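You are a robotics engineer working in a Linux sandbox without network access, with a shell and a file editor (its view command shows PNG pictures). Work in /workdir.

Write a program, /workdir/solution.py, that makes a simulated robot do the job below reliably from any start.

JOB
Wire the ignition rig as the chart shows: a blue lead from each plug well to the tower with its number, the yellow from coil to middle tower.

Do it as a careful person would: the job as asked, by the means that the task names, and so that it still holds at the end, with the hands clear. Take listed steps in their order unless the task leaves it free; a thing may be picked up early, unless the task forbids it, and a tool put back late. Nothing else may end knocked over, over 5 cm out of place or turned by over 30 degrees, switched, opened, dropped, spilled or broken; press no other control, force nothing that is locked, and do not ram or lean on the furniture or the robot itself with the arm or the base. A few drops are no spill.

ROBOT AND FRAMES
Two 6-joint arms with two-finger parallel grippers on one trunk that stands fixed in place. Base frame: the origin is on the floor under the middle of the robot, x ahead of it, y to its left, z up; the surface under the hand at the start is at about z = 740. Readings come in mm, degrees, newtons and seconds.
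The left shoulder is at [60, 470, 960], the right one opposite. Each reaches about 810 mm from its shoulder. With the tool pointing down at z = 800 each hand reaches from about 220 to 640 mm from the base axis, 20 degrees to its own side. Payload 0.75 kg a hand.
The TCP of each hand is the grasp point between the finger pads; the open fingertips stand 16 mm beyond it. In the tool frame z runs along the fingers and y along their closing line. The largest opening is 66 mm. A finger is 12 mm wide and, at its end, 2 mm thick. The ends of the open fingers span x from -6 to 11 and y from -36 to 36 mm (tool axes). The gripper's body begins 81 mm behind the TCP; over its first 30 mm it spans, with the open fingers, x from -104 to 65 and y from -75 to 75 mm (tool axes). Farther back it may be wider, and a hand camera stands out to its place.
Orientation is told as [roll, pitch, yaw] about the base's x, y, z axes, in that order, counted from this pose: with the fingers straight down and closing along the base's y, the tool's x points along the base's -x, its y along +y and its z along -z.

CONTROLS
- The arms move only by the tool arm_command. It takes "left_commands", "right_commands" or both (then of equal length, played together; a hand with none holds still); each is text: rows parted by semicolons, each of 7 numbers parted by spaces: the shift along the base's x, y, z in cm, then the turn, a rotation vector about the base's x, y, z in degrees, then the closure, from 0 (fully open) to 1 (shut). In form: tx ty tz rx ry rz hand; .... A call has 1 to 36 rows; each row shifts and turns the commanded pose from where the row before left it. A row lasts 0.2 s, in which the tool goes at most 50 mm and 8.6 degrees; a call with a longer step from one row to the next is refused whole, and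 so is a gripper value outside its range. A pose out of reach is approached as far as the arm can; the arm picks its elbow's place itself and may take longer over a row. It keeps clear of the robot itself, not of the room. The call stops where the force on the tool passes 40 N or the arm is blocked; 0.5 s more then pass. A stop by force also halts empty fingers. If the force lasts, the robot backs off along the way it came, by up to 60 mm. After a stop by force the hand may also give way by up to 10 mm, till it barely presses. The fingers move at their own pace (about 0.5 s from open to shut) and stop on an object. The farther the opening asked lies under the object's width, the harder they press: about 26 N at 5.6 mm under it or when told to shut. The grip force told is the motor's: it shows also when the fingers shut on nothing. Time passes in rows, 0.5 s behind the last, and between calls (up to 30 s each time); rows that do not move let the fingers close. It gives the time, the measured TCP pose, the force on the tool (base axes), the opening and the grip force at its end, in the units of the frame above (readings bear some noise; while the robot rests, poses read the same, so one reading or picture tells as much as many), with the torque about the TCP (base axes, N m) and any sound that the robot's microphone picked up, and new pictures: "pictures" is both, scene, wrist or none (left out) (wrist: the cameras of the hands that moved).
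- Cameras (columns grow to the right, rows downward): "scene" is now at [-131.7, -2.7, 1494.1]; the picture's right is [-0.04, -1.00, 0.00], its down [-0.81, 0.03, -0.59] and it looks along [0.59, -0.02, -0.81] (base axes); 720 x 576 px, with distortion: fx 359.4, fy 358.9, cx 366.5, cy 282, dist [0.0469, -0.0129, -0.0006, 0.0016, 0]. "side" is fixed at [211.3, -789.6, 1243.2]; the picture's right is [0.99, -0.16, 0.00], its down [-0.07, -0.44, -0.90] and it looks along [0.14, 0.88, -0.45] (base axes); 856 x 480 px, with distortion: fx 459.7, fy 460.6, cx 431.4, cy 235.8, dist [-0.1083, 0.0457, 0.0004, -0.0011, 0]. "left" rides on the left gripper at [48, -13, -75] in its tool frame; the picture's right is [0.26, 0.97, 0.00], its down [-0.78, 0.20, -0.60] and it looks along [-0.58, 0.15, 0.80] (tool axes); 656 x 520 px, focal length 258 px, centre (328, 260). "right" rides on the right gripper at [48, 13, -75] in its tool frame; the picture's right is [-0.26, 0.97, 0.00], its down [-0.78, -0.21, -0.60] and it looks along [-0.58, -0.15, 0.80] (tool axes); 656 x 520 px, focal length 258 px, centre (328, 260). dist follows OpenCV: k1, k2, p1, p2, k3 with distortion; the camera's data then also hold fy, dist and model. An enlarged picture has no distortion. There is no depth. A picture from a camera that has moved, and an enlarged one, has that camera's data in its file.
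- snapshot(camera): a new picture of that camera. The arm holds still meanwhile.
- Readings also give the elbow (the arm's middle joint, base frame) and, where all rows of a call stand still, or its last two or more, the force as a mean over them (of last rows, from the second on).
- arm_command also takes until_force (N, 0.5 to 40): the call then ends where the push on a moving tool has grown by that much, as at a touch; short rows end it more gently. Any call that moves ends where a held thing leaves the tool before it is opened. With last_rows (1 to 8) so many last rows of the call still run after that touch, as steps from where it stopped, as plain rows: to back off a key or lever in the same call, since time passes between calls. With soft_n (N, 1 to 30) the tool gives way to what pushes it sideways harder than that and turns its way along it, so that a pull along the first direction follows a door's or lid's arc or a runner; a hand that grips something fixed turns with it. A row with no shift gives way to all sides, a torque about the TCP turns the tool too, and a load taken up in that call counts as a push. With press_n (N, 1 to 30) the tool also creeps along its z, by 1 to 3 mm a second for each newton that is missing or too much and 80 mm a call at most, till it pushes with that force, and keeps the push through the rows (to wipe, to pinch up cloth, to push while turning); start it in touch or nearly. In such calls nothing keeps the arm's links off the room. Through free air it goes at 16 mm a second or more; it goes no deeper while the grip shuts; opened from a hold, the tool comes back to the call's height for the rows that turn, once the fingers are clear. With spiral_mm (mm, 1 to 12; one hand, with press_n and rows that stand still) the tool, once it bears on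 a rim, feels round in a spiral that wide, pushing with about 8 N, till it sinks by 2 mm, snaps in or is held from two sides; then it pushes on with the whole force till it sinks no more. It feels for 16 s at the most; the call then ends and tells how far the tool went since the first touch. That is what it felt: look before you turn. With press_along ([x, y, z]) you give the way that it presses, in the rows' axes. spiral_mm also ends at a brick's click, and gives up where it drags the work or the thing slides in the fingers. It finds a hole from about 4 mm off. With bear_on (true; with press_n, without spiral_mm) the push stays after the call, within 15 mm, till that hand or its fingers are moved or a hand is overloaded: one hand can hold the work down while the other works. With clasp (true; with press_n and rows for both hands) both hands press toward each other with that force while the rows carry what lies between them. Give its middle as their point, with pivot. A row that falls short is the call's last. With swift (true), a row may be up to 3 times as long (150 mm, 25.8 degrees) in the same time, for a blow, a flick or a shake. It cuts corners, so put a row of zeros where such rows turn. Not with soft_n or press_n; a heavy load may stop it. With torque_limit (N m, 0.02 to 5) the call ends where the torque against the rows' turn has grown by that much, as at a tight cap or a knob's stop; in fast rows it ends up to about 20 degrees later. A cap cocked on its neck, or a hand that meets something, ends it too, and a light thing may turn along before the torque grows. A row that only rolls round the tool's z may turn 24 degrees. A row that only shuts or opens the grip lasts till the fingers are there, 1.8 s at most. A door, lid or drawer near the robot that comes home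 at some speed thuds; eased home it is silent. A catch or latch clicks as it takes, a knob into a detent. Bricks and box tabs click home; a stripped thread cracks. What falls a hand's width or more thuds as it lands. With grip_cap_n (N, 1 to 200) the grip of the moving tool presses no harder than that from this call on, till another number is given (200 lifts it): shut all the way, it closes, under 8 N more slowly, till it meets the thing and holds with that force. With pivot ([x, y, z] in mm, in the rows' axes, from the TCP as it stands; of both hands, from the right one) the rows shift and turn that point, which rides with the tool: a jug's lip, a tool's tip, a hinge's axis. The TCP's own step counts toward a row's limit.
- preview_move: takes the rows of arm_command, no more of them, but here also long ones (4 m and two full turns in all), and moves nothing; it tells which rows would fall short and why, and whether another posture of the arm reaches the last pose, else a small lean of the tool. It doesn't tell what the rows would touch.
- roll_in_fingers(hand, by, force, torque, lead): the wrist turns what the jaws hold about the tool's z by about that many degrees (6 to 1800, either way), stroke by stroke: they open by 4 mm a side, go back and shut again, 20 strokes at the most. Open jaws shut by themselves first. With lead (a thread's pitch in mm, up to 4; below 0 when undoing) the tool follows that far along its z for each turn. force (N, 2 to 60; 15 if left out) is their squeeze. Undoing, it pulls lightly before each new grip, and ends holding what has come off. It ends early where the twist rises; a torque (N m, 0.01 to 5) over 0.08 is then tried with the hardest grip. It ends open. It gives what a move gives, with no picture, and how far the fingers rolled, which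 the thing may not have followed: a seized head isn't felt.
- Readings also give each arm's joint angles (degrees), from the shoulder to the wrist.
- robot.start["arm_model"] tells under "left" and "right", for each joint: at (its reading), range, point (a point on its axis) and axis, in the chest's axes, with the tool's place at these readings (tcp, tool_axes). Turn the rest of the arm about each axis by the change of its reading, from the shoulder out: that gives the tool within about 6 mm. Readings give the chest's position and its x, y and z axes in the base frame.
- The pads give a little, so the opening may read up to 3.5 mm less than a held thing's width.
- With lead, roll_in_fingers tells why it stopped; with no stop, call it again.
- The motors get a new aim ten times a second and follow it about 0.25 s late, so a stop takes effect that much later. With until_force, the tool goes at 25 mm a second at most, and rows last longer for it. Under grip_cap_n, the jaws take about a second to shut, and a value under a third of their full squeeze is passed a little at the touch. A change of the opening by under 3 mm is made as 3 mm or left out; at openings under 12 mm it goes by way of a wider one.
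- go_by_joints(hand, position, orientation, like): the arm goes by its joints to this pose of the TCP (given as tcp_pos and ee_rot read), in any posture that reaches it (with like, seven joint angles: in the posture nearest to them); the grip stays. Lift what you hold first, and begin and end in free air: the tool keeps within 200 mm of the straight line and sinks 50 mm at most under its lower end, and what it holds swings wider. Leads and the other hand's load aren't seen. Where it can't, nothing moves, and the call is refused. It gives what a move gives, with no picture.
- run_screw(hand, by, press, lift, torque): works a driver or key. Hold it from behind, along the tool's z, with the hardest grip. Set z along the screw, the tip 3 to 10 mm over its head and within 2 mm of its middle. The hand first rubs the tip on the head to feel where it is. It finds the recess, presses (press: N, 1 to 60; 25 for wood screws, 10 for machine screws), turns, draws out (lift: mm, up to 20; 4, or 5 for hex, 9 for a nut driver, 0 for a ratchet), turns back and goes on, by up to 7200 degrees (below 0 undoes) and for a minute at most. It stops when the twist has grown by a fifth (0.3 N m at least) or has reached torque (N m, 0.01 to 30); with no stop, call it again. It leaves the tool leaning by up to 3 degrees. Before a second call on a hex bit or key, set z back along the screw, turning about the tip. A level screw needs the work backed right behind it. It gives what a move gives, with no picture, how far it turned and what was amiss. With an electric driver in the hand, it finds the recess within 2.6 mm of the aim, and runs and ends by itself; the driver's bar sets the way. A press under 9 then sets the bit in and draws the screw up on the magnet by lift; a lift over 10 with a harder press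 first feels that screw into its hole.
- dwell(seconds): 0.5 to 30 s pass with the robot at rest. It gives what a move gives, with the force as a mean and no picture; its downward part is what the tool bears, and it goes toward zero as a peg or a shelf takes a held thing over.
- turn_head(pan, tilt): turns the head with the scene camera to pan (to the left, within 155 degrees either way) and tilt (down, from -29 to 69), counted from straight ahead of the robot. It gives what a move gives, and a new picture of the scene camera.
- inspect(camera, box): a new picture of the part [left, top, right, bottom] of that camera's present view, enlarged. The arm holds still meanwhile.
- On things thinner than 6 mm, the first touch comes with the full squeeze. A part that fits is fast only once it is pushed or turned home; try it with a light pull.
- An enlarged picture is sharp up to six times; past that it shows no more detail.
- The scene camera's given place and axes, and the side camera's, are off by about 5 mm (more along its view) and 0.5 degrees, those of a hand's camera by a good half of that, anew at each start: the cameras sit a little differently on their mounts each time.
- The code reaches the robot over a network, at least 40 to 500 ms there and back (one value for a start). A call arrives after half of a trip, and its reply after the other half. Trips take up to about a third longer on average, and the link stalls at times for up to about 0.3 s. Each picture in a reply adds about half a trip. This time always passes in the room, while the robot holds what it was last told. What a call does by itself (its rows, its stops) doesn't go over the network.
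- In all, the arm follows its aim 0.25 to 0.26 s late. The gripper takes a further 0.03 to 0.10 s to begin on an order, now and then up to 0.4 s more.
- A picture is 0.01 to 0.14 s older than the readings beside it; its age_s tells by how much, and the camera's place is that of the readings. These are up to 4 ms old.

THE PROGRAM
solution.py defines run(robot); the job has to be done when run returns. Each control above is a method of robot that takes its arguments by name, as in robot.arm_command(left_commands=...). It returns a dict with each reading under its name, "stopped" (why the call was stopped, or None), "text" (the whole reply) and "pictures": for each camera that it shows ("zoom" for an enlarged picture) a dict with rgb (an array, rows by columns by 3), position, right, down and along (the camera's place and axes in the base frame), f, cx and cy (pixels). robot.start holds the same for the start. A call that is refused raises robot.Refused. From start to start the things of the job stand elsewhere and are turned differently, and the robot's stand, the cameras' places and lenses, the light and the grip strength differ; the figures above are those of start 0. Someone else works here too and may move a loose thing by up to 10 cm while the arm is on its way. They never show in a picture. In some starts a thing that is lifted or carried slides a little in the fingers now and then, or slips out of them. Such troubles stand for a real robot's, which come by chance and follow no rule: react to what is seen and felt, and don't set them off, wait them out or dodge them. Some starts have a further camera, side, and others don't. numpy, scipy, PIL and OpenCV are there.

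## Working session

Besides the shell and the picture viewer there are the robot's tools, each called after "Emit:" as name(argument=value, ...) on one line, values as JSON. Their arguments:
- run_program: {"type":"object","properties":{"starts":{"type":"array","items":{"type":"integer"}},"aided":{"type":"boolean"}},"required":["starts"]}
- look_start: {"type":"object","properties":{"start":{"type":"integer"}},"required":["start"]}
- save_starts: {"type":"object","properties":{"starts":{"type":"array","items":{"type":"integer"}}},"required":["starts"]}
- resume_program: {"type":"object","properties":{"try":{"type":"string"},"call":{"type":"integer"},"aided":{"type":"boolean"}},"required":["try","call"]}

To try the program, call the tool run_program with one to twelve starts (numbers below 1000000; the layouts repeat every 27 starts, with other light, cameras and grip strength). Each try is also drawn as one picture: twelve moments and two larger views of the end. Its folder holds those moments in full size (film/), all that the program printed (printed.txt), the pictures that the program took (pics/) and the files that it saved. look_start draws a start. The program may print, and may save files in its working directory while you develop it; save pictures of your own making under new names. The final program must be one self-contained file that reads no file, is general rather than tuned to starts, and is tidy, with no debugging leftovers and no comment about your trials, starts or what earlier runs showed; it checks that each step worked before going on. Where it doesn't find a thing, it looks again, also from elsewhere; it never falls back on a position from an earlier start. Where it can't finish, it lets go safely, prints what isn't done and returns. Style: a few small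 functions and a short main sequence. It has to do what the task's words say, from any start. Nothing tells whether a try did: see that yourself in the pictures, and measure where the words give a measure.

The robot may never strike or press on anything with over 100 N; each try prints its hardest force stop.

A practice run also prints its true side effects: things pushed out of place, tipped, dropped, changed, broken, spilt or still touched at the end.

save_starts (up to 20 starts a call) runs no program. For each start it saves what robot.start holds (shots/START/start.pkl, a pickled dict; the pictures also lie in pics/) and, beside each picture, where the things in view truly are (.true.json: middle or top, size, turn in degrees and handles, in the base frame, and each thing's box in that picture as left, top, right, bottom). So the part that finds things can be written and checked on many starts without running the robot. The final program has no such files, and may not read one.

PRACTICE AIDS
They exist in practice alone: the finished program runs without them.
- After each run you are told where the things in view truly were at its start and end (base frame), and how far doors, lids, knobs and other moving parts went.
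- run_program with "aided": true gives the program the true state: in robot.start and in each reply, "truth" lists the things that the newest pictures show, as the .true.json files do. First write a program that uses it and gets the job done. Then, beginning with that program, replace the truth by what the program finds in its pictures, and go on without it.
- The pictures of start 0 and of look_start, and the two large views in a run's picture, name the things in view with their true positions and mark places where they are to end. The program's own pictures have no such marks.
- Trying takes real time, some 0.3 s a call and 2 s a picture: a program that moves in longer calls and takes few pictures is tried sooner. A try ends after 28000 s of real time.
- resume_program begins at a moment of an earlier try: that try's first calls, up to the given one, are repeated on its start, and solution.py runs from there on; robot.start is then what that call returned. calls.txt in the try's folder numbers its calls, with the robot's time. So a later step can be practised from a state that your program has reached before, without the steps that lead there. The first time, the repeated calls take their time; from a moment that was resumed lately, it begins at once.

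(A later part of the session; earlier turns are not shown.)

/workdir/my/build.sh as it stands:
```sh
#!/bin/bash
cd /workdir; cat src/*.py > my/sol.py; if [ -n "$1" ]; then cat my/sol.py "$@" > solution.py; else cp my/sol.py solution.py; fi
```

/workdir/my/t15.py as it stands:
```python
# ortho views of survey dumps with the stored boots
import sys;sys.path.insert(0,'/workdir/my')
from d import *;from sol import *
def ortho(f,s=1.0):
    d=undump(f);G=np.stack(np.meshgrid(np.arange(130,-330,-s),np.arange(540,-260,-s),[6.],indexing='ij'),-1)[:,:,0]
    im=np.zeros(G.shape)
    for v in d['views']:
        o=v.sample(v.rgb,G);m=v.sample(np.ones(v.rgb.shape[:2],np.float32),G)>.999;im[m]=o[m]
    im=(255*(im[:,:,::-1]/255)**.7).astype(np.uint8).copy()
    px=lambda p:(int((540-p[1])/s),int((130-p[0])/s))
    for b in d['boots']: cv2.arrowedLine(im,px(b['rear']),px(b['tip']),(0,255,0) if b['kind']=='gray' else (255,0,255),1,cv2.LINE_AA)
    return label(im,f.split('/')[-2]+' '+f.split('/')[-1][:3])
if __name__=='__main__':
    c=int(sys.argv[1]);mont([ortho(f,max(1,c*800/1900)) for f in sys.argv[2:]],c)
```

```bash
cd /workdir && cat src/70_job.py
```

```text
# ---------------------------------------------------------------- the job

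# The lower towers come first, as the chart asks.
ORDER = [("tower 2", "well 2"), ("tower 4", "well 4"), ("tower middle", "coil"), ("tower 1", "well 1"), ("tower 3", "well 3")]
FRONT = -275.0  # here a lifted lead is clear of the loops of the plugged ones
SPAN = 328.0  # from one boot of the slack yellow lead to the other


class Job:
    """Each step gives True once its part is done, and is tried again till then."""

    def __init__(self, robot):
        self.robot, self.plugged = robot, set()
        self.left, self.right = self.arms = Arm(robot, "left"), Arm(robot, "right")
        self.pans = itertools.cycle((0, 12, -12))
        self.couples = []  # where the boots of each blue lead have been seen
        _JOB.append(self)  # DEBUG
        self.rests = {}  # where each hand lays its boot down if a step fails
        self.misses = []  # where a boot couldn't be taken

    def persist(self, step, times):
        for _ in range(times):
            try:
                if step():
                    self.rests = {}
                    return True
            except (Failed, self.robot.Refused) as trouble:
                print(f"Setback: {trouble}.")
                log('TROUBLE', trouble)  # DEBUG
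                with contextlib.suppress(self.robot.Refused):
                    self.clear_hands()
        return False

    def clear_hands(self):
        for arm in self.arms:
            if not arm.holds():
                let_go(arm)
        self.put_down()

    def put_down(self):
        if any(arm.holds() for arm in self.arms):
            lay({arm: self.rests[arm] for arm in self.arms if arm.holds()}, self.plugged)

    def find_rig(self):
        park(*self.arms)
        self.head = Head(self.robot)
        log('head', self.head.origin, turn_of(self.head.turned), self.head.quality)  # DEBUG
        if self.head.quality < 0.3:
            self.robot.turn_head(pan=next(self.pans), tilt=52)
            raise Failed("the rig is not to be seen")
        for arm in self.arms:
            calibrate(arm, self.head)
            rise(arm)
            park(arm)
        return True

    def survey(self, colour=None):
        """Looks over the bench, and also from above if a boot of that colour's leads is missing."""
        head = self.head
        survey = Survey(head.view.eye, self.plugged)
        platform = apparent((np.array([170, 0, 833]) - head.origin) @ head.turned, head.view.eye)
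        for ys in ((-270, 190), (90, 520)):
            survey.add(head.look(grid((-305, 50), ys, [0])), (BENCH - platform) @ head.turned[0] > 0)
        for arm, y in ((self.right, -110), (self.left, 340)):
            if survey.lacks(colour):
                arm.opening = OPEN
                travel({arm: overhead(arm, (np.array([-160, y, 0]), attitude(0, -12)), 270)}, 45)
                tcp, axes = arm.pose
                shown = arm.shows((BENCH.reshape(-1, 3) + 12 * X - tcp) @ axes).reshape(BENCH.shape[:2])
                survey.add(arm.look(), shown & (BENCH[..., 0] < -90) & (np.abs(BENCH[..., 1] - y) < 260))
                park(arm)
        log('survey', dump('survey', [v for v, _ in survey.views], shown=[np.packbits(s) for _, s in survey.views], plugged=set(self.plugged), boots=[b.__dict__ for b in survey.boots]), len(survey.views), ' '.join('%s%s(%d,%d)%d' % (b.colour[0], b.kind[0], *b.place[:2], yaw_of(b.axis)) for b in survey.boots))  # DEBUG
        return survey

    def can_take(self, arm, boot, tilts=TILTS):
        missed = sum(np.linalg.norm(boot.place - place) < 15 for place in self.misses)
        return missed < 2 and grasp_axes(arm, boot, self.plugged, tilts) is not None

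    def take(self, arm, boot, tilts=TILTS):
        self.misses.append(boot.place)
        take(arm, boot, self.plugged, tilts)
        self.misses.pop()

    def connect(self, arm, name):
        plug(arm, name)
        self.plugged.add(name)

    def check(self):
        """Looks whether the boots that have snapped in are still in their sockets."""
        for ys in ((-150, 60), (100, 380)):
            view = self.head.look(grid((-60, 20), ys, (30, 120))).vivid()
            self.plugged -= {name for name in self.plugged if ys[0] < SOCKETS[name][1] < ys[1] and not looks_plugged(view, name)}
        log('check', len(self.plugged))  # DEBUG

    def yellow_lead(self, survey):
        """The left and the right boot of the loose yellow lead."""
        boots = survey.ends("yellow", "gray")[:2]
        if not boots:
            raise Failed("the yellow lead is not to be seen")
        return sorted(boots if len(boots) > 1 else [*boots, survey.far_end(*boots)], key=lambda boot: -boot.place[1])

    def blue_leads(self, survey, begun=()):
        """The blue leads that are loose or begun, as (black boot, gray boot), those nearest to the rig first."""
        blacks, grays = ([boot for boot in begun if boot.kind == kind] + survey.ends("blue", kind) for kind in ("black", "gray"))
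        doubts = np.zeros((len(blacks), len(grays)))
        for i, black in enumerate(blacks):
            for j, (doubt, _) in enumerate(survey.link(black, grays)):
                doubts[i, j] = doubt - 4 * any(np.abs(seen - (black.place, grays[j].place)).max() < 15 for seen in self.couples)
        log('doubts', doubts.round(1).tolist())  # DEBUG
        leads = [(blacks[i], grays[j]) for i, j in zip(*linear_sum_assignment(np.minimum(doubts, 18))) if doubts[i, j] < 18]
        self.couples += [np.array([black.place, gray.place]) for black, gray in leads]
        if survey.lacks("blue") or len(leads) < sum(f"well {number}" not in self.plugged for number in range(1, 5)):
            paired = [boot for lead in leads for boot in lead]
            leads += [(survey.far_end(gray), gray) for gray in grays if gray not in paired]
            leads += [(black, survey.far_end(black)) for black in blacks if black not in paired]
        return sorted(leads, key=lambda lead: -lead[0].place[0] - lead[1].place[0])

    def tug(self, arm, boot, rest):
        """Pulls a lead by one boot, which is laid down at the rest."""
        log('tug', arm.side, rest)  # DEBUG
        self.rests = {arm: rest}
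        self.take(arm, boot, ANY_TILTS)
        lift([arm])
        lay(self.rests, self.plugged)

    def fetch(self, survey, lead, tilts):
        """Lifts a lead by both its boots (left, right). If one is hard to get at or is turned back, the lead is pulled
        away from there by the other instead. False if neither can be taken."""
        boots = dict(zip(self.arms, lead))
        handy = {arm: arm.sign * boot.axis[1] > -0.4 and self.can_take(arm, boot, tilts) for arm, boot in boots.items()}
        if all(handy.values()) and lead[0].place[1] - lead[1].place[1] > 220:
            for arm, boot in boots.items():
                self.take(arm, boot, tilts)
            lift(self.arms)
            return True
        for arm, other in sorted(zip(self.arms, lead[::-1]), key=lambda choice: not handy[choice[0]]):
            rest = survey.spot(-205 if other.place[0] > -140 else -85, 120 + 310 * arm.sign, 90 * arm.sign)
            if self.can_take(arm, boots[arm], ANY_TILTS) and np.linalg.norm(rest[0] - boots[arm].place) > 50:
                self.tug(arm, boots[arm], rest)
                return True
        return False

    def ready_yellow(self):
        """Lays the yellow lead so that the lower leads can be taken, and won't cover its right boot once they are in."""
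        survey = self.survey("yellow")
        left, right = self.yellow_lead(survey)
        lower = np.vstack([X] + [survey.link(black, [gray])[0][1] for black, gray in self.blue_leads(survey)[:2]])
        log('covers', on_bench(survey.charts["yellow"], lower[None]).max())  # DEBUG
        if on_bench(survey.charts["yellow"], lower[None]).max() > 0.7 or not self.can_take(self.right, right, ANY_TILTS):
            places = grid(range(-246, -49, 2), range(-190, -149, 5), [0])
            apart = np.abs(places[:, :1] - lower[lower[:, 1] < 230, 0]).min(1)
            place = survey.roomiest(places, -90, 0.4 * np.minimum(apart, 55) - 0.02 * np.linalg.norm(places - (-110, -165, 0), axis=1))
            while place[1] < 0 and not self.left.reaches((place + (0, SPAN - 10, 130), attitude(90, 30))):
                place = place + 10 * Y
            self.rests = {self.left: (place + SPAN * Y, 90), self.right: (place, -90)}
            log('lane', place)  # DEBUG
            self.fetch(survey, (left, right), ANY_TILTS)
            self.put_down()
        elif right.place[1] > -130 or right.place[0] > -38 or not self.can_take(self.right, right):
            self.tug(self.right, right, survey.spot(np.clip(right.place[0], -215, -78), -165, -90))
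        else:
            return True
        return False

    def wire_next(self):
        """Works on the first lead that isn't in at both ends."""
        names = next(names for names in ORDER if not self.plugged.issuperset(names))
        begun = [seated(name) for name in names if name in self.plugged]
        if names[0] not in self.plugged and any(SOCKETS[name][2] > SOCKETS[names[0]][2] + 20 for name in self.plugged):
            raise Failed(f"{names[0]} is covered by the leads above it")
        if "coil" in names:
            self.wire_yellow(begun, next(name for name in names if name not in self.plugged))
        else:
            self.wire_blue(begun, *names)
        self.check()
        return len(self.plugged) == len(SOCKETS)

    def wire_yellow(self, begun, name):
        arm = self.right
        if begun:
            self.rests = {arm: (np.array([-125, -262, 0]), -95)}
            self.take(arm, self.survey().far_end(*begun))
            lift([arm], 100)
        else:
            left, right = self.yellow_lead(self.survey("yellow"))
            self.rests = {arm: (np.array([-110, -165, 0]), -90)}
            self.take(arm, right if self.can_take(arm, right) or not self.can_take(arm, left) else left)
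            draw_out(arm)
            self.rests = {arm: (np.array([-90, 165, 58]), 90)}
        self.connect(arm, name)
        self.rests = {}

    def wire_blue(self, begun, tower, well):
        survey = self.survey("blue")
        leads = [lead for lead in self.blue_leads(survey, begun) if set(begun) <= set(lead)]
        leads.sort(key=lambda lead: all(np.linalg.norm(boot.place - place) > 30 for boot in lead for place, _ in self.rests.values()))
        for black, gray in leads:
            lane = np.clip((black.place[0] + gray.place[0]) / 2, -215, -190 if self.plugged else -85)
            self.rests = {self.left: survey.spot(lane, 395, 90), self.right: survey.spot(lane, -85, -90)}
            if begun:
                arm, boot = (self.left, black) if gray in begun else (self.right, gray)
                self.take(arm, boot)
                lift([arm])
            if begun or self.fetch(survey, (black, gray), TILTS):
                break
        else:
            self.misses = []
            raise Failed("no blue lead can be taken")
        if self.right.holds() and self.left.holds():
            self.carry(SOCKETS[tower])
        for arm, name in ((self.right, tower), (self.left, well)):
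            if arm.holds():
                self.connect(arm, name)
                del self.rests[arm]

    def carry(self, tower):
        """Brings the blue lead in the hands before the rig, around and over the leads that are in."""
        if self.plugged:
            middle = np.mean([arm.pose[0][1] for arm in self.arms])
            travel({arm: arm.holding(np.array([FRONT, middle + 230 * arm.sign, HIGH]), 90 * arm.sign) for arm in self.arms}, 20)
        travel({self.right: self.right.holding(np.array([-90, tower[1] - 20, HIGH]), 0),
                self.left: self.left.holding(np.array([-90, tower[1] + 340, HIGH]), 25)}, 20)


def run(robot):
    job = Job(robot)
    if job.persist(job.find_rig, times=6):
        job.persist(job.ready_yellow, times=5)
        job.persist(job.wire_next, times=24)
    job.survey("blue")  # DEBUG
    missing = [name for name in SOCKETS if name not in job.plugged]
    print("Not plugged: " + ", ".join(missing) if missing else "All five leads are plugged in.")
```

Emit:
run_program(starts=[56,64,84,63,66,65])

```text
start 56: the program ran to its end; ended at 1160 s after 951 calls; force stops 0; side effects: none; picture: runs/026_start56/film.png
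truly, at the start (base frame, mm): ignition lead middle [233.0, -62.0, 745.0]; plug boot middle [227.0, 193.0, 749.0], turned -175.0 degrees; tower boot middle [239.0, -311.0, 748.0], turned 1.0 degrees; ignition lead middle [285.0, -57.0, 745.0]; plug boot middle [294.0, 198.0, 749.0], turned -178.0 degrees; tower boot middle [276.0, -306.0, 748.0], turned -3.0 degrees; ignition lead middle [335.0, -54.0, 745.0]; plug boot middle [340.0, 201.0, 749.0], turned -178.0 degrees; tower boot middle [329.0, -303.0, 748.0], turned -2.0 degrees; ignition lead middle [373.0, -13.0, 745.0]; plug boot middle [378.0, 242.0, 749.0], turned -177.0 degrees; tower boot middle [368.0, -262.0, 748.0], turned -2.0 degrees; coil lead middle [414.0, -13.0, 745.0]; tower boot middle [410.0, 156.0, 748.0], turned 2.0 degrees; tower boot middle [419.0, -183.0, 748.0], turned -178.0 degrees; flange nut middle [385.0, 330.0, 746.0], turned -90.0 degrees
truly, at the end (base frame, mm): ignition lead middle [358.0, -85.0, 808.0]; plug boot middle [486.0, 30.0, 802.0], turned -94.0 degrees; tower boot middle [480.0, -201.0, 844.0], turned -93.0 degrees; ignition lead middle [377.0, 8.0, 802.0]; plug boot middle [486.0, 170.0, 802.0], turned -89.0 degrees; tower boot middle [480.0, -148.0, 844.0], turned -95.0 degrees; ignition lead middle [352.0, -119.0, 775.0]; plug boot middle [486.0, -40.0, 802.0], turned -89.0 degrees; tower boot middle [480.0, -202.0, 792.0], turned -91.0 degrees; ignition lead middle [362.0, -24.0, 775.0]; plug boot middle [486.0, 100.0, 802.0], turned -88.0 degrees; tower boot middle [480.0, -149.0, 792.0], turned -99.0 degrees; coil lead middle [389.0, -234.0, 804.0]; tower boot middle [480.0, -174.0, 818.0], turned -92.0 degrees; tower boot middle [480.0, -295.0, 802.0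], turned -89.0 degrees; large tappet middle [260.0, 435.0, 754.0], turned -90.0 degrees
Setback: INJECTED lay tower 2.
Setback: INJECTED lay well 2.
Setback: a boot sits badly in the fingers.
Setback: a boot sits badly in the fingers.
Setback: INJECTED lay tower middle.
Setback: INJECTED lay coil.
Setback: a boot sits badly in the fingers.
Setback: INJECTED lay well 1.
All five leads are plugged in.

start 64: the program ran to its end; ended at 949 s after 783 calls; force stops 0; side effects: none; picture: runs/026_start64/film.png
truly, at the start (base frame, mm): ignition lead middle [254.0, 1.0, 745.0]; plug boot middle [253.0, 256.0, 749.0], turned -176.0 degrees; tower boot middle [255.0, -249.0, 748.0], turned 0.0 degrees; ignition lead middle [291.0, 7.0, 745.0]; plug boot middle [291.0, 262.0, 749.0], turned -176.0 degrees; tower boot middle [291.0, -242.0, 748.0], turned -1.0 degrees; ignition lead middle [328.0, 3.0, 745.0]; plug boot middle [326.0, 259.0, 749.0], turned -176.0 degrees; tower boot middle [330.0, -246.0, 748.0], turned 0.0 degrees; ignition lead middle [388.0, 57.0, 745.0]; plug boot middle [411.0, 311.0, 749.0], turned 179.0 degrees; tower boot middle [366.0, -192.0, 748.0], turned -6.0 degrees; coil lead middle [458.0, -91.0, 745.0]; tower boot middle [467.0, 78.0, 748.0], turned -3.0 degrees; tower boot middle [449.0, -260.0, 748.0], turned 177.0 degrees
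truly, at the end (base frame, mm): ignition lead middle [357.0, -36.0, 807.0]; plug boot middle [486.0, 80.0, 802.0], turned -90.0 degrees; tower boot middle [480.0, -151.0, 844.0], turned -96.0 degrees; ignition lead middle [378.0, 59.0, 802.0]; plug boot middle [486.0, 220.0, 802.0], turned 70.0 degrees; tower boot middle [480.0, -98.0, 844.0], turned 106.0 degrees; ignition lead middle [352.0, -71.0, 773.0]; plug boot middle [486.0, 10.0, 802.0], turned -86.0 degrees; tower boot middle [480.0, -151.0, 792.0], turned 92.0 degrees; ignition lead middle [362.0, 28.0, 774.0]; plug boot middle [486.0, 150.0, 802.0], turned 27.0 degrees; tower boot middle [480.0, -99.0, 792.0], turned -102.0 degrees; coil lead middle [389.0, -185.0, 805.0]; tower boot middle [480.0, -125.0, 818.0], turned -91.0 degrees; tower boot middle [480.0, -245.0, 802.0], turned -90.0 degrees; flange nut middle [385.0, 430.0, 746.0], turned -90.0 degrees
Setback: INJECTED lay tower 4.
Setback: INJECTED lay well 4.
Setback: INJECTED lay tower middle.
Setback: INJECTED lay coil.
Setback: INJECTED lay well 3.
All five leads are plugged in.

start 84: the program ran to its end; ended at 1086 s after 780 calls; force stops 0; side effects: none; picture: runs/026_start84/film.png
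truly, at the start (base frame, mm): ignition lead middle [234.0, -16.0, 745.0]; plug boot middle [232.0, 239.0, 749.0], turned -176.0 degrees; tower boot middle [236.0, -265.0, 748.0], turned 0.0 degrees; ignition lead middle [290.0, 10.0, 745.0]; plug boot middle [288.0, 265.0, 749.0], turned -176.0 degrees; tower boot middle [291.0, -239.0, 748.0], turned 0.0 degrees; ignition lead middle [336.0, -2.0, 745.0]; plug boot middle [337.0, 253.0, 749.0], turned -176.0 degrees; tower boot middle [335.0, -251.0, 748.0], turned -1.0 degrees; ignition lead middle [386.0, -31.0, 745.0]; plug boot middle [387.0, 224.0, 749.0], turned -177.0 degrees; tower boot middle [384.0, -280.0, 748.0], turned -1.0 degrees; coil lead middle [460.0, -93.0, 745.0]; tower boot middle [454.0, 76.0, 748.0], turned 2.0 degrees; tower boot middle [466.0, -263.0, 748.0], turned -178.0 degrees; flange nut middle [385.0, 380.0, 746.0], turned -90.0 degrees
truly, at the end (base frame, mm): ignition lead middle [358.0, -35.0, 807.0]; plug boot middle [486.0, 80.0, 802.0], turned -92.0 degrees; tower boot middle [480.0, -151.0, 844.0], turned -93.0 degrees; ignition lead middle [377.0, 57.0, 802.0]; plug boot middle [486.0, 220.0, 802.0], turned -89.0 degrees; tower boot middle [480.0, -98.0, 844.0], turned -111.0 degrees; ignition lead middle [355.0, -80.0, 780.0]; plug boot middle [486.0, 10.0, 802.0], turned -90.0 degrees; tower boot middle [480.0, -152.0, 792.0], turned -82.0 degrees; ignition lead middle [382.0, -2.0, 779.0]; plug boot middle [486.0, 150.0, 802.0], turned 90.0 degrees; tower boot middle [480.0, -99.0, 792.0], turned 98.0 degrees; coil lead middle [390.0, -185.0, 802.0]; tower boot middle [480.0, -245.0, 802.0], turned 91.0 degrees; tower boot middle [480.0, -125.0, 818.0], turned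 -96.0 degrees; flange nut middle [385.0, 430.0, 746.0], turned -90.0 degrees
Setback: INJECTED drop tower 2.
Setback: INJECTED drop well 4.
Setback: INJECTED drop coil.
Setback: INJECTED drop well 1.
All five leads are plugged in.

start 63: the program ran to its end; ended at 952 s after 778 calls; force stops 1, the hardest at 46 N; side effects: none; picture: runs/026_start63/film.png
truly, at the start (base frame, mm): ignition lead middle [236.0, 19.0, 745.0]; plug boot middle [246.0, 274.0, 749.0], turned -178.0 degrees; tower boot middle [227.0, -230.0, 748.0], turned -3.0 degrees; ignition lead middle [291.0, 11.0, 745.0]; plug boot middle [293.0, 266.0, 749.0], turned -177.0 degrees; tower boot middle [288.0, -239.0, 748.0], turned -1.0 degrees; ignition lead middle [332.0, -7.0, 745.0]; plug boot middle [339.0, 247.0, 749.0], turned -178.0 degrees; tower boot middle [325.0, -257.0, 748.0], turned -2.0 degrees; ignition lead middle [381.0, -12.0, 745.0]; plug boot middle [384.0, 243.0, 749.0], turned -177.0 degrees; tower boot middle [378.0, -261.0, 748.0], turned -1.0 degrees; coil lead middle [450.0, -106.0, 745.0]; tower boot middle [439.0, 64.0, 748.0], turned 4.0 degrees; tower boot middle [461.0, -275.0, 748.0], turned -176.0 degrees
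truly, at the end (base frame, mm): ignition lead middle [359.0, -46.0, 814.0]; plug boot middle [486.0, 80.0, 802.0], turned -90.0 degrees; tower boot middle [480.0, -151.0, 844.0], turned -92.0 degrees; ignition lead middle [378.0, 57.0, 804.0]; plug boot middle [486.0, 220.0, 802.0], turned -4.0 degrees; tower boot middle [480.0, -99.0, 843.0], turned -98.0 degrees; ignition lead middle [351.0, -70.0, 781.0]; plug boot middle [486.0, 10.0, 802.0], turned 88.0 degrees; tower boot middle [480.0, -151.0, 792.0], turned 94.0 degrees; ignition lead middle [377.0, 10.0, 782.0]; plug boot middle [486.0, 150.0, 802.0], turned -88.0 degrees; tower boot middle [480.0, -99.0, 792.0], turned -95.0 degrees; coil lead middle [390.0, -185.0, 802.0]; tower boot middle [480.0, -245.0, 802.0], turned 90.0 degrees; tower boot middle [480.0, -125.0, 818.0], turned -92.0 degrees; flange nut middle [385.0, 430.0, 746.0], turned -90.0 degrees
Setback: a boot sits badly in the fingers.
Setback: INJECTED drop well 2.
Setback: INJECTED drop tower 4.
Setback: INJECTED drop well 3.
All five leads are plugged in.

start 66: the program ran to its end; ended at 1157 s after 689 calls; force stops 0; side effects: none; picture: runs/026_start66/film.png
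truly, at the start (base frame, mm): ignition lead middle [229.0, -7.0, 745.0]; plug boot middle [230.0, 248.0, 749.0], turned -177.0 degrees; tower boot middle [227.0, -256.0, 748.0], turned -1.0 degrees; ignition lead middle [280.0, -1.0, 745.0]; plug boot middle [274.0, 254.0, 749.0], turned -175.0 degrees; tower boot middle [287.0, -251.0, 748.0], turned 1.0 degrees; ignition lead middle [322.0, -44.0, 745.0]; plug boot middle [314.0, 211.0, 749.0], turned -174.0 degrees; tower boot middle [331.0, -294.0, 748.0], turned 1.0 degrees; ignition lead middle [424.0, -20.0, 745.0]; plug boot middle [422.0, 235.0, 749.0], turned -176.0 degrees; tower boot middle [426.0, -270.0, 748.0], turned 0.0 degrees; coil lead middle [455.0, -20.0, 745.0]; tower boot middle [458.0, 149.0, 748.0], turned -1.0 degrees; tower boot middle [453.0, -190.0, 748.0], turned 179.0 degrees; flange nut middle [385.0, 380.0, 746.0], turned -90.0 degrees
truly, at the end (base frame, mm): ignition lead middle [229.0, -7.0, 745.0]; plug boot middle [230.0, 248.0, 749.0], turned 180.0 degrees; tower boot middle [227.0, -256.0, 748.0], turned 0.0 degrees; ignition lead middle [280.0, -1.0, 745.0]; plug boot middle [274.0, 254.0, 749.0], turned -178.0 degrees; tower boot middle [287.0, -251.0, 748.0], turned 2.0 degrees; ignition lead middle [352.0, -70.0, 773.0]; plug boot middle [486.0, 10.0, 802.0], turned -84.0 degrees; tower boot middle [480.0, -151.0, 792.0], turned -114.0 degrees; ignition lead middle [362.0, 27.0, 776.0]; plug boot middle [486.0, 150.0, 802.0], turned 92.0 degrees; tower boot middle [480.0, -99.0, 792.0], turned -97.0 degrees; coil lead middle [394.0, -271.0, 768.0]; tower boot middle [328.0, -418.0, 717.0], turned 19.0 degrees; tower boot middle [465.0, -121.0, 802.0], turned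 161.0 degrees; flange nut middle [385.0, 430.0, 746.0], turned -90.0 degrees
Setback: INJECTED drop tower middle.
Setback: the yellow lead is not to be seen.
Setback: the yellow lead is not to be seen.
Setback: the yellow lead is not to be seen.
Setback: the yellow lead is not to be seen.
Setback: the yellow lead is not to be seen.
Setback: the yellow lead is not to be seen.
Setback: the yellow lead is not to be seen.
Setback: the yellow lead is not to be seen.
Setback: the yellow lead is not to be seen.
Setback: the yellow lead is not to be seen.
Setback: the yellow lead is not to be seen.
Setback: the yellow lead is not to be seen.
Setback: the yellow lead is not to be seen.
Setback: the yellow lead is not to be seen.
Setback: the yellow lead is not to be seen.
Setback: the yellow lead is not to be seen.
Setback: the yellow lead is not to be seen.
Setback: the yellow lead is not to be seen.
Setback: the yellow lead is not to be seen.
Setback: the yellow lead is not to be seen.
Setback: the yellow lead is not to be seen.
Not plugged: well 1, well 3, tower 1, tower 3, tower middle, coil

start 65: the program ran to its end; ended at 811 s after 679 calls; force stops 0; side effects: none; picture: runs/026_start65/film.png
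truly, at the start (base frame, mm): ignition lead middle [260.0, 69.0, 745.0]; plug boot middle [250.0, 324.0, 749.0], turned -174.0 degrees; tower boot middle [268.0, -180.0, 748.0], turned 1.0 degrees; ignition lead middle [290.0, -34.0, 745.0]; plug boot middle [296.0, 221.0, 749.0], turned -178.0 degrees; tower boot middle [284.0, -283.0, 748.0], turned -2.0 degrees; ignition lead middle [331.0, -23.0, 745.0]; plug boot middle [331.0, 232.0, 749.0], turned -176.0 degrees; tower boot middle [331.0, -273.0, 748.0], turned -1.0 degrees; ignition lead middle [378.0, 8.0, 745.0]; plug boot middle [373.0, 263.0, 749.0], turned -175.0 degrees; tower boot middle [383.0, -242.0, 748.0], turned 1.0 degrees; coil lead middle [436.0, 67.0, 745.0]; tower boot middle [440.0, 236.0, 748.0], turned -1.0 degrees; tower boot middle [432.0, -103.0, 748.0], turned 179.0 degrees; flange nut middle [385.0, 380.0, 746.0], turned -90.0 degrees
truly, at the end (base frame, mm): ignition lead middle [376.0, 59.0, 808.0]; plug boot middle [486.0, 220.0, 802.0], turned -92.0 degrees; tower boot middle [480.0, -99.0, 844.0], turned -94.0 degrees; ignition lead middle [312.0, 58.0, 759.0]; plug boot middle [317.0, 293.0, 750.0], turned -22.0 degrees; tower boot middle [453.0, -109.0, 803.0], turned -110.0 degrees; ignition lead middle [353.0, -68.0, 770.0]; plug boot middle [486.0, 10.0, 802.0], turned -80.0 degrees; tower boot middle [480.0, -151.0, 792.0], turned -97.0 degrees; ignition lead middle [362.0, 27.0, 772.0]; plug boot middle [486.0, 150.0, 802.0], turned 38.0 degrees; tower boot middle [480.0, -99.0, 791.0], turned 103.0 degrees; coil lead middle [390.0, -186.0, 803.0]; tower boot middle [480.0, -245.0, 802.0], turned 91.0 degrees; tower boot middle [480.0, -125.0, 818.0], turned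 95.0 degrees; flange nut middle [385.0, 430.0, 746.0], turned -90.0 degrees
Setback: INJECTED drop tower 1.
Setback: no blue lead can be taken.
Setback: no blue lead can be taken.
Setback: no blue lead can be taken.
Setback: no blue lead can be taken.
Setback: no blue lead can be taken.
Setback: no blue lead can be taken.
Setback: no blue lead can be taken.
Setback: no blue lead can be taken.
Setback: no blue lead can be taken.
Setback: no blue lead can be taken.
Setback: no blue lead can be taken.
Setback: no blue lead can be taken.
Setback: no blue lead can be taken.
Setback: no blue lead can be taken.
Setback: no blue lead can be taken.
Setback: no blue lead can be taken.
Setback: no blue lead can be taken.
Setback: no blue lead can be taken.
Not plugged: well 3, tower 3
```

```bash
cd /workdir; cat my/l.sh; ls runs/026_start66 | head -30; grep -n "stop" runs/026_start63/calls.txt | head; my/l.sh runs/026_start63 | grep -v "push\|view" | cut -c1-220 | head -120
```

```text
#!/bin/bash
for r in "$@"; do echo "== $r"; grep -v '^   \.\|^  pu\|^view\|^offsets\|^mount' $r/log.txt | sed 's/  */ /g'; done
001_cal.pkl
002_cal.pkl
003_cal.pkl
004_cal.pkl
005_cal.pkl
006_cal.pkl
007_cal.pkl
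008_cal.pkl
009_cal.pkl
010_cal.pkl
011_survey.pkl
012_take.pkl
013_survey.pkl
014_take.pkl
015_take.pkl
016_survey.pkl
017_survey.pkl
018_take.pkl
019_take.pkl
020_sight.pkl
021_sight.pkl
022_survey.pkl
023_take.pkl
024_take.pkl
025_sight.pkl
026_sight.pkl
027_survey.pkl
028_take.pkl
029_sight.pkl
030_survey.pkl
== runs/026_start63
head [ 498.4 -120.4 739.7] [ 0. 0. -0.2] 0.45
survey 11 2 bb(-249,387)87 yg(-53,183)90 yg(-30,-145)-85 bb(-109,358)88 bg(-114,-131)-89 bg(-204,-109)-89 bb(-154,361)87 bb(-201,379)88 bg(-167,-127)-90 bg(-265,-101)-91
doubts [[25.7, 9.6, 16.4, 2.7], [2.1, 12.7, 6.6, 24.8], [7.9, 6.8, 2.3, 14.7], [17.0, 2.6, 8.7, 6.9]]
covers 0.00
tug right (array([ -78., -165., 0.]), -90)
take 12 right gray [ -35. -143.9 10.3] off [-4.9 1.8 2.2] yaw -86 pitch -1 q 0.35 [0.07, 0.23, -0.97]
held [ 2.3 -0.3 10.4] 9.80
survey 13 2 yg(-59,162)81 bb(-249,387)87 yg(-75,-167)-89 bb(-109,358)88 bb(-154,361)87 bg(-114,-131)-89 bb(-201,379)88 bg(-204,-109)-89 bg(-167,-127)-90 bg(-266,-101)-90
doubts [[26.0, 9.7, 16.5, -1.2], [-1.6, 13.1, 6.3, 25.4], [8.0, 7.1, -1.6, 15.0], [17.1, -1.2, 8.5, 6.9]]
covers 0.00
survey 14 2 yg(-59,162)82 bb(-249,387)87 yg(-75,-167)-89 bb(-109,358)88 bg(-113,-132)-89 bg(-204,-109)-89 bb(-201,379)88 bb(-154,361)87 bg(-167,-127)-90 bg(-266,-101)-90
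doubts [[26.2, 9.8, 16.6, -1.3], [-1.9, 13.2, 6.5, 25.5], [17.2, -1.6, 8.6, 6.7], [7.8, 7.2, -1.5, 15.1]]
take 15 left black [-112.4 356.9 9.4] off [-3. -1.3 1.1] yaw 89 pitch 1 q 0.44 [0.0, 0.35, -0.94]
held [ 4.2 -0.4 9.3] 11.30
take 16 right gray [-118. -131.9 10. ] off [-4. 0.1 1.7] yaw -91 pitch 1 q 0.42 [-0.0, -0.35, -0.93]
held [ 3. -1.2 10.6] 9.80
sight 17 tower 2 held [ 3. -1. 10.4] tilt 21 dtip [ 0.2 -1. 0.5] 0.37 socket [ 0. -1.8 -0.8] 0.20 gap 15.10
SNAP 20 [14.8 -0.4 -0. ] [15.6 -0.3 -0.9]
sight 18 well 2 held [3.8 0.8 9.4] tilt -2 dtip [ -3.1 1. -17.1] 0.37 socket [ 0.1 -0.8 -1.9] 0.11 gap 17.30
TROUBLE a boot sits badly in the fingers
survey 19 2 bb(-72,404)68 yg(-59,162)81 bb(-249,387)87 yg(-75,-167)-89 bb(-155,361)86 bg(-204,-109)-89 bb(-201,379)88 bg(-167,-127)-90 bg(-266,-101)-90
doubts [[6.3, 11.0, 11.9, 17.7], [41.6, 10.0, 16.9, -1.5], [18.3, 6.8, -1.8, 15.9], [11.8, -1.8, 8.3, 6.8]]
take 20 left black [-75.7 403.2 9.3] off [-3.2 -1. 1. ] yaw 68 pitch 1 q 0.46 [0.13, 0.33, -0.94]
held [ 3.2 -0.1 9.7] 11.50
sight 21 well 2 held [3.7 0.8 9.4] tilt 20 dtip [ 0.6 1.3 -0.1] 0.36 socket [ 0.4 0.1 -0.7] 0.18 gap 17.30
TROUBLE INJECTED drop well 2
survey 22 2 bb(-105,365)56 yg(-59,162)81 bb(-249,387)87 yg(-75,-167)-89 bb(-155,361)84 bg(-204,-109)-89 bb(-201,379)88 bg(-167,-127)-90 bg(-265,-101)-92
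doubts [[5.3, 2.3, 4.4, 11.3], [7.5, 10.0, 15.8, -1.3], [9.0, 4.8, -1.8, 12.9], [7.1, -1.1, 5.7, 6.9]]
take 23 left black [-109.8 364.5 10.5] off [-3.9 -1. 2.1] yaw 56 pitch -3 q 0.46 [0.16, 0.24, -0.96]
held [3. 0.2 9.4] 11.30
sight 24 well 2 held [3.4 0.8 8.9] tilt 21 dtip [ 0.6 0.9 -0.1] 0.38 socket [ 0.7 0.1 -0.8] 0.20 gap 17.30
SNAP 11 [25. 0.8 -1.3] [26.1 0.4 -1.5]
check 2
survey 25 2 yg(-59,162)81 bb(-249,387)87 bb(-155,361)83 yg(-74,-167)-89 bg(-204,-109)-89 bb(-201,379)88 bg(-167,-127)-90 bg(-266,-101)-90
doubts [[9.9, 16.0, -1.2], [5.9, -1.6, 16.4], [-1.0, 6.9, 6.7]]
take 26 left black [-158.3 360. 9. ] off [-2.6 -1.6 0.7] yaw 85 pitch 1 q 0.44 [0.03, 0.35, -0.94]
held [2.3 0.6 9.9] 11.30
take 27 right gray [-170.5 -126.7 9.9] off [-3.1 1.1 1.4] yaw -91 pitch 1 q 0.41 [-0.01, -0.35, -0.94]
held [3.5 0.4 9.9] 9.80
sight 28 tower 4 held [ 3.5 -0.9 9.7] tilt 21 dtip [ 0.2 -0.8 0.2] 0.34 socket [ 0.5 -1.4 -1.2] 0.25 gap 15.40
TROUBLE INJECTED drop tower 4
survey 29 2 bg(-56,-34)-41 bb(-172,401)78 yg(-59,162)81 bb(-249,387)87 yg(-74,-166)-88 bg(-204,-109)-89 bb(-200,379)89 bg(-266,-101)-90
doubts [[1.9, 4.4, 12.0], [6.9, 10.1, -1.3], [7.8, -2.0, 11.4]]
take 30 left black [-175.4 399.8 9. ] off [-2.6 -1.9 0.6] yaw 79 pitch -1 q 0.44 [0.07, 0.32, -0.94]
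held [4.5 1. 9. ] 11.50
take 31 right gray [-61.2 -34.8 10.6] off [-4.3 -0.3 2.3] yaw -42 pitch -2 q 0.41 [0.24, 0.01, -0.97]
held [ 1.7 -0.5 10.5] 9.80
sight 32 tower 4 held [ 1.7 -0.9 10. ] tilt 12 dtip [ 0. -0.8 -0.2] 0.37 socket [-0. -1.6 -0.8] 0.26 gap 15.10
SNAP 17 [15. -0.4 -1.4] [15.5 -0.1 -1.4]
sight 33 well 4 held [4.3 0.8 8.8] tilt 17 dtip [-0.9 1. -2.3] 0.37 socket [0.7 0.3 0.2] 0.19 gap 17.00
sight 34 well 4 held [4.3 0.7 8.8] tilt 17 dtip [-0.1 -0.1 -0.1] 0.36 socket [ 1. 0.2 -0.6] 0.19 gap 17.00
SNAP 14 [25.7 0.3 -1.2] [26.3 0.2 -0.9]
check 4
survey 35 2 bb(-249,387)87 yg(-75,-167)-84 bb(-204,379)87 bg(-204,-109)-89 yg(-59,160)79 bg(-265,-101)-91
take 36 right gray [ -80.1 -166.9 10.1] off [-4.5 0.2 1.8] yaw -86 pitch 1 q 0.41 [0.02, -0.35, -0.94]
held [3.1 0.6 9.7] 9.80
sight 37 tower middle held [ 3.9 -0.9 9.6] tilt 13 dtip [-0.5 -0.6 -4.3] 0.35 socket [ 0.1 -1.6 -0.6] 0.24 gap 15.40
sight 38 tower middle held [ 3.9 -0.9 9.6] tilt 13 dtip [ 0. -0. 0.] 0.36 socket [-0. -1.3 -0.3] 0.26 gap 15.40
SNAP 11 [15.1 -0.5 -0.4] [15.5 -0.4 -0.4]
check 5
survey 39 2 bb(-249,387)87 bb(-204,380)87 bg(-204,-109)-89 bg(-266,-101)-90
take 40 right gray [-129.2 -259.6 -0.6] off [ 5.9 -5.4 -8.6] yaw -92 pitch -15 q 0.41 [-0.0, -0.08, -1.0]
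held [ 2. -1.1 9.1] 9.80
sight 41 coil held [ 1.6 -0.9 10.3] tilt 20 dtip [-0.4 -0.9 1.4] 0.36 socket [-0.1 -1.9 -0.2] 0.20 gap 15.10
SNAP 11 [14.7 -0. -0.2] [16.3 -0.3 -0.8]
check 6
survey 42 2 bb(-249,387)87 bb(-204,379)87 bg(-204,-109)-89 bg(-266,-101)-90
doubts [[9.2, -1.3], [-1.5, 6.1]]
take 43 left black [-206.6 378.2 8.6] off [-2. -1.8 0.2] yaw 88 pitch 1 q 0.44 [0.01, 0.35, -0.94]
held [2.3 0.6 9.9] 11.50
take 44 right gray [-207.4 -110. 9.8] off [-2.9 -0.3 1.3] yaw -91 pitch 1 q 0.42 [-0.0, -0.35, -0.94]
held [ 2.5 -0.6 11. ] 10.10
sight 45 tower 1 held [ 2.7 -1. 10.8] tilt 18 dtip [-0.1 -1. -1.2] 0.35 socket [ 0.3 -1.6 -0.5] 0.27 gap 15.10
SNAP 14 [13.8 -0.3 0. ] [15.2 -0.2 -0.1]
sight 46 well 1 held [3.5 0.8 8.8] tilt 18 dtip [ 0.6 0.9 -2.5] 0.35 socket [ 0.5 0.1 -1.8] 0.19 gap 17.30
sight 47 well 1 held [3.6 0.7 8.8] tilt 18 dtip [ 0.1 -0. -0.1] 0.36 socket [ 0.6 0.4 -2. ] 0.21 gap 17.50
SNAP 11 [24.9 0. 0.2] [25.4 0.1 -0.2]
check 8
survey 48 2 bb(-249,387)87 bg(-266,-101)-90
doubts [[-1.2]]
take 49 left black [-251.3 385.6 8.3] off [-1.6 -2.1 -0.3] yaw 88 pitch 1 q 0.43 [-0.15, 0.36, -0.92]
held [ 3.4 1.2 11.8] 11.30
take 50 right gray [-269.9 -100.6 10. ] off [-3.6 0.5 1.6] yaw -92 pitch 1 q 0.41 [-0.26, -0.21, -0.94]
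held [ 3.3 -0.8 12.5] 9.80
sight 51 tower 3 held [ 4.1 -0.9 11.8] tilt 13 dtip [ 0.9 -0.9 -0. ] 0.34 socket [ 0.4 -1.3 -1. ] 0.22 gap 15.10
SNAP 11 [15.1 -0.5 0.4] [15. -0.4 0. ]
sight 52 well 3 held [ 2.8 0.7 11.4] tilt 16 dtip [-1.7 1. -3.5] 0.39 socket [ 0.2 -0.3 0.4] 0.17 gap 17.30
sight 53 well 3 held [ 2.7 0.8 11.6] tilt 16 dtip [-0. 0. 0.] 0.36 socket [ 0.9 0.5 -0.8] 0.20 gap 17.30
TROUBLE INJECTED drop well 3
survey 54 2 bb(-81,280)47
doubts [[6.0]]
take 55 left black [-84.2 279.2 12. ] off [-2.5 -1.4 3.8] yaw 50 pitch -6 q 0.37 [0.24, 0.28, -0.93]
EVENT 882.6 {'stopped': 'stopped in row 1 (left hand): the force on the tool passed its limit at 46 N (the readings are from after the stop); the commanded pose is now the 
held [0.8 1.8 8.2] 11.30
sight 56 well 3 held [1.3 0.8 8.4] tilt 12 dtip [ -3.6 0.9 -11.1] 0.36 socket [ 0. -4.6 -6.3] 0.14 gap 17.30
sight 57 well 3 held [1.3 0.8 8.6] tilt 12 dtip [-0.1 -0. -0.1] 0.35 socket [ 0.5 0.3 -0.2] 0.15 gap 17.30
SNAP 17 [26.2 0.5 -1.4] [26.5 0.2 -2.1]
check 10
survey 58 2 
```

View /workdir/runs/026_start66/film.png

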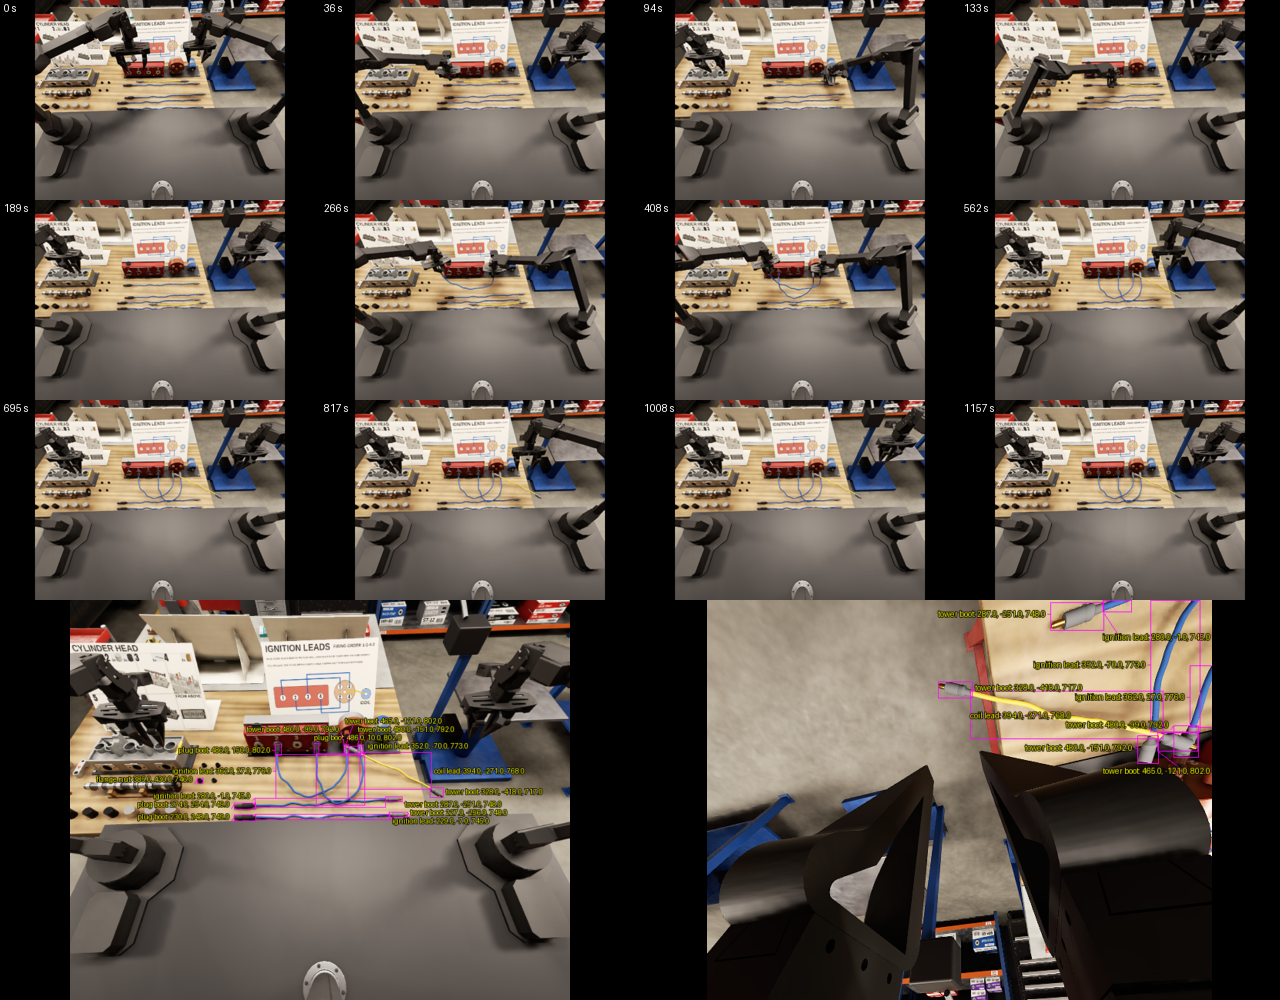

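```bash
cd /workdir && grep -n -B12 -A12 "EVENT" runs/026_start63/log.txt | sed 's/  */ /g' | cut -c1-200; my/l.sh runs/026_start65 | grep -A8 INJECTED | cut -c1-200
```

```text
777- . 872.0 l [-77.3 286.2 80.5] lag [-0.1 1.2 0.5 0.2 -0.6 -0.2] F [ 0.7 -0.8 3.3] gap 30.00 
778- . 872.9 l [-73.5 284.1 69.2] lag [-0.1 2.1 0.6 0.7 -0.5 -0.6] F [-0.9 1.6 15.4] gap 29.30 
779-take 55 left black [-84.2 279.2 12. ] off [-2.5 -1.4 3.8] yaw 50 pitch -6 q 0.37 [0.24, 0.28, -0.93]
780- . 874.8 l [-73.3 281.6 64.6] lag [ 1.2 3. -0.4 0.7 0.3 0.1] F [-4.2 12. 26. ] gap 29.30 
781- . 875.6 l [-74.1 280.3 59.4] lag [ 1.7 4.5 -0.2 1.8 -0.1 -0.9] F [-2.6 13.9 36.7] gap 29.30 
782- . 876.4 l [-85.1 278.9 36.8] lag [ 1.4 3.8 0.8 1.9 -0.5 -1.4] F [ 1.1 8.8 33. ] gap 29.50 
783- . 877.2 l [-85.5 277.8 31.2] lag [ 1.4 4.2 1.3 1.5 -0.4 -0.8] F [ 5.2 3.9 36. ] gap 30.00 
784- . 878.0 l [-86. 277.3 26.6] lag [ 1. 4.2 1.3 1.5 -0.3 -0.8] F [ 5.4 6.5 33.8] gap 29.80 
785- . 878.8 l [-85.2 277.5 25.1] lag [ 0.9 4.5 1.3 1.4 -0.5 -0.8] F [ 2.8 7.7 36.5] gap 29.50 
786- . 879.6 l [-84.4 276.1 25.3] lag [ 1.4 3.8 0. 1.7 -0. -0.9] F [-2.9 15.4 33.6] gap 29.00 
787- . 880.5 l [-83.2 274.7 25.9] lag [ 1.4 3.7 0.3 1.8 0.1 -1. ] F [ 4. 7.9 29.6] gap 14.60 
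788- . 881.8 l [-84.3 276.5 20. ] lag [ 1.2 4.2 1.3 1.5 -0. -0.9] F [ 5.8 3. 36. ] gap 20.40 
789:EVENT 882.6 {'stopped': 'stopped in row 1 (left hand): the force on the tool passed its limit at 46 N (the readings are from after the stop); the commanded pose is now the 
790- . 882.6 l [-84.6 276.4 20.8] lag [0. 0. 0. 0. 0. 0.] F [-1.3 0.1 6.5] gap 11.30 {'stopped': 'stopped in row 1 (left hand): the force on the tool passed its limit at 46 N (the readings are from af
791-held [0.8 1.8 8.2] 11.30
792- . 884.0 l [-93.1 270. 58.3] lag [ 0.4 -2.3 0.1 -0.5 -0.2 0.2] F [-1.6 1. -4.9] gap 11.30 
793- . 885.4 l [-90.5 265.2 127.5] lag [ 0.1 -1.8 0.4 0.1 0. -0.2] F [-0.2 2. -5.9] gap 11.30 
794- . 887.6 l [-87.1 210. 134.1] lag [ 1.4 -1. 0.7 -2.4 -0.4 2.7] F [ 6.9 -2.9 -3.1] gap 11.30 
795- . 889.3 l [-88.8 206.4 80. ] lag [ 0.5 2.3 -0.3 0.1 0.3 0.8] F [4.6 3.6 3.4] gap 11.30 
796- . 890.1 l [-79.8 203.4 69.9] lag [-0.5 1.1 -0.7 -0. 0.4 -0.6] F [-1.6 6.6 1.9] gap 11.30 
797- . 891.0 l [-71.5 202.2 69.6] lag [-0.8 0.6 -0.1 -0.3 -0.2 -0.6] F [-3.5 6.4 0.5] gap 11.80 
798- . 891.9 l [-66.6 203.1 70.6] lag [-1. 0.4 0.1 -0.8 -0.7 -0.4] F [-3.6 4.4 0.4] gap 16.80 
799- . 892.7 l [-64.4 203.9 71. ] lag [-1.2 0.5 -0.2 -0.5 -0.4 -0.9] F [-5.9 5.4 1.8] gap 17.30 
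800- . 893.5 l [-62.2 204.5 71.7] lag [-1.3 0.5 -0.2 -0.7 -0.4 -0.9] F [-5.8 4.9 0.1] gap 17.30 
801- . 894.3 l [-59.6 205.3 72.4] lag [-1.3 0.7 -0.4 -0.7 -0.1 -1. ] F [-5.2 4.9 0.9] gap 17.30 
TROUBLE INJECTED drop tower 1
survey 34 2 bb(-180,406)68 bb(-245,437)91 bg(-225,-51)-86 bg(-4,10)-15
doubts [[7.1, 5.7], [-1.4, 12.7]]
take 35 left black [-244.5 437.9 8.9] off [ 0.6 -0. 0.4] yaw 92 pitch 1 q 0.45 [-0.09, 0.36, -0.93]
held [ 4.3 -0.8 10.1] 11.70
take 36 right gray [-227. -50. 9.9] off [-1.7 1. 1.4] yaw -88 pitch 1 q 0.39 [0.01, -0.36, -0.93]
held [ 4.5 -0.2 10. ] 10.30
sight 37 tower 1 held [ 4.9 -0.7 8.8] tilt 21 dtip [ 0.6 -0.6 -0.7] 0.35 socket [ 0.1 -1.3 -0.2] 0.29 gap 15.40
SNAP 14 [15.5 -0.1 -0.9] [16.4 0. -1.2]
```

```bash
cd /workdir && ls runs/026_start65/*survey.pkl | sed -n 8,12p; ls runs/026_start66/*survey.pkl | sed -n 6,9p; python3 my/t15.py 2 $(ls runs/026_start65/*survey.pkl | tail -1) runs/026_start66/030_survey.pkl; cat my/off.py my/exp.py
```

```text
runs/026_start65/034_survey.pkl
runs/026_start65/039_survey.pkl
runs/026_start65/040_survey.pkl
runs/026_start65/041_survey.pkl
runs/026_start65/042_survey.pkl
runs/026_start66/027_survey.pkl
runs/026_start66/030_survey.pkl
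runs/026_start66/031_survey.pkl
runs/026_start66/032_survey.pkl
# offline job from a run's record
import sys,os;sys.path.insert(0,'/workdir/my')
from d import *;import sol;from sol import *
os.chdir('/tmp');exec(open('/workdir/my/dbg.py').read(),sol.__dict__);os.chdir('/workdir')
sol.log=lambda *a:print(*a);sol.dump=lambda *a,**k:0
class Rb:
    def preview_move(self,**k): return {}
def job_of(run,t=1e9):
    return sol.revive_job(Rb(),[r for r in recs(run) if r['reply']['clock']<=t][-1]['st'])
def survey_of(f):
    d=undump(f);S=Survey(d['v'].eye,d['plugged'])
    for v,s in zip(d['views'],d['shown']): S.add(v,np.unpackbits(s)[:BENCH[...,0].size].reshape(BENCH.shape[:2])>0)
    return S
# usage: python3 my/exp.py runs/X call file.py  -> solution.py with ST = arms' state at that call
import sys,pickle,base64,subprocess;sys.path.insert(0,'/workdir/my')
from d import recs
run,call,f=sys.argv[1:4]
t=float([l for l in open(run+'/calls.txt') if l.split()[0]==call][0].split()[1])
st=[r for r in recs(run) if r['reply']['clock']<=t+.06][-1]['st']
open('/tmp/st.py','w').write("\nimport base64\nST=pickle.loads(base64.b64decode(%r))\n"%base64.b64encode(pickle.dumps(st)))
subprocess.run(['my/build.sh','my/dbg.py','/tmp/st.py',f])
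```

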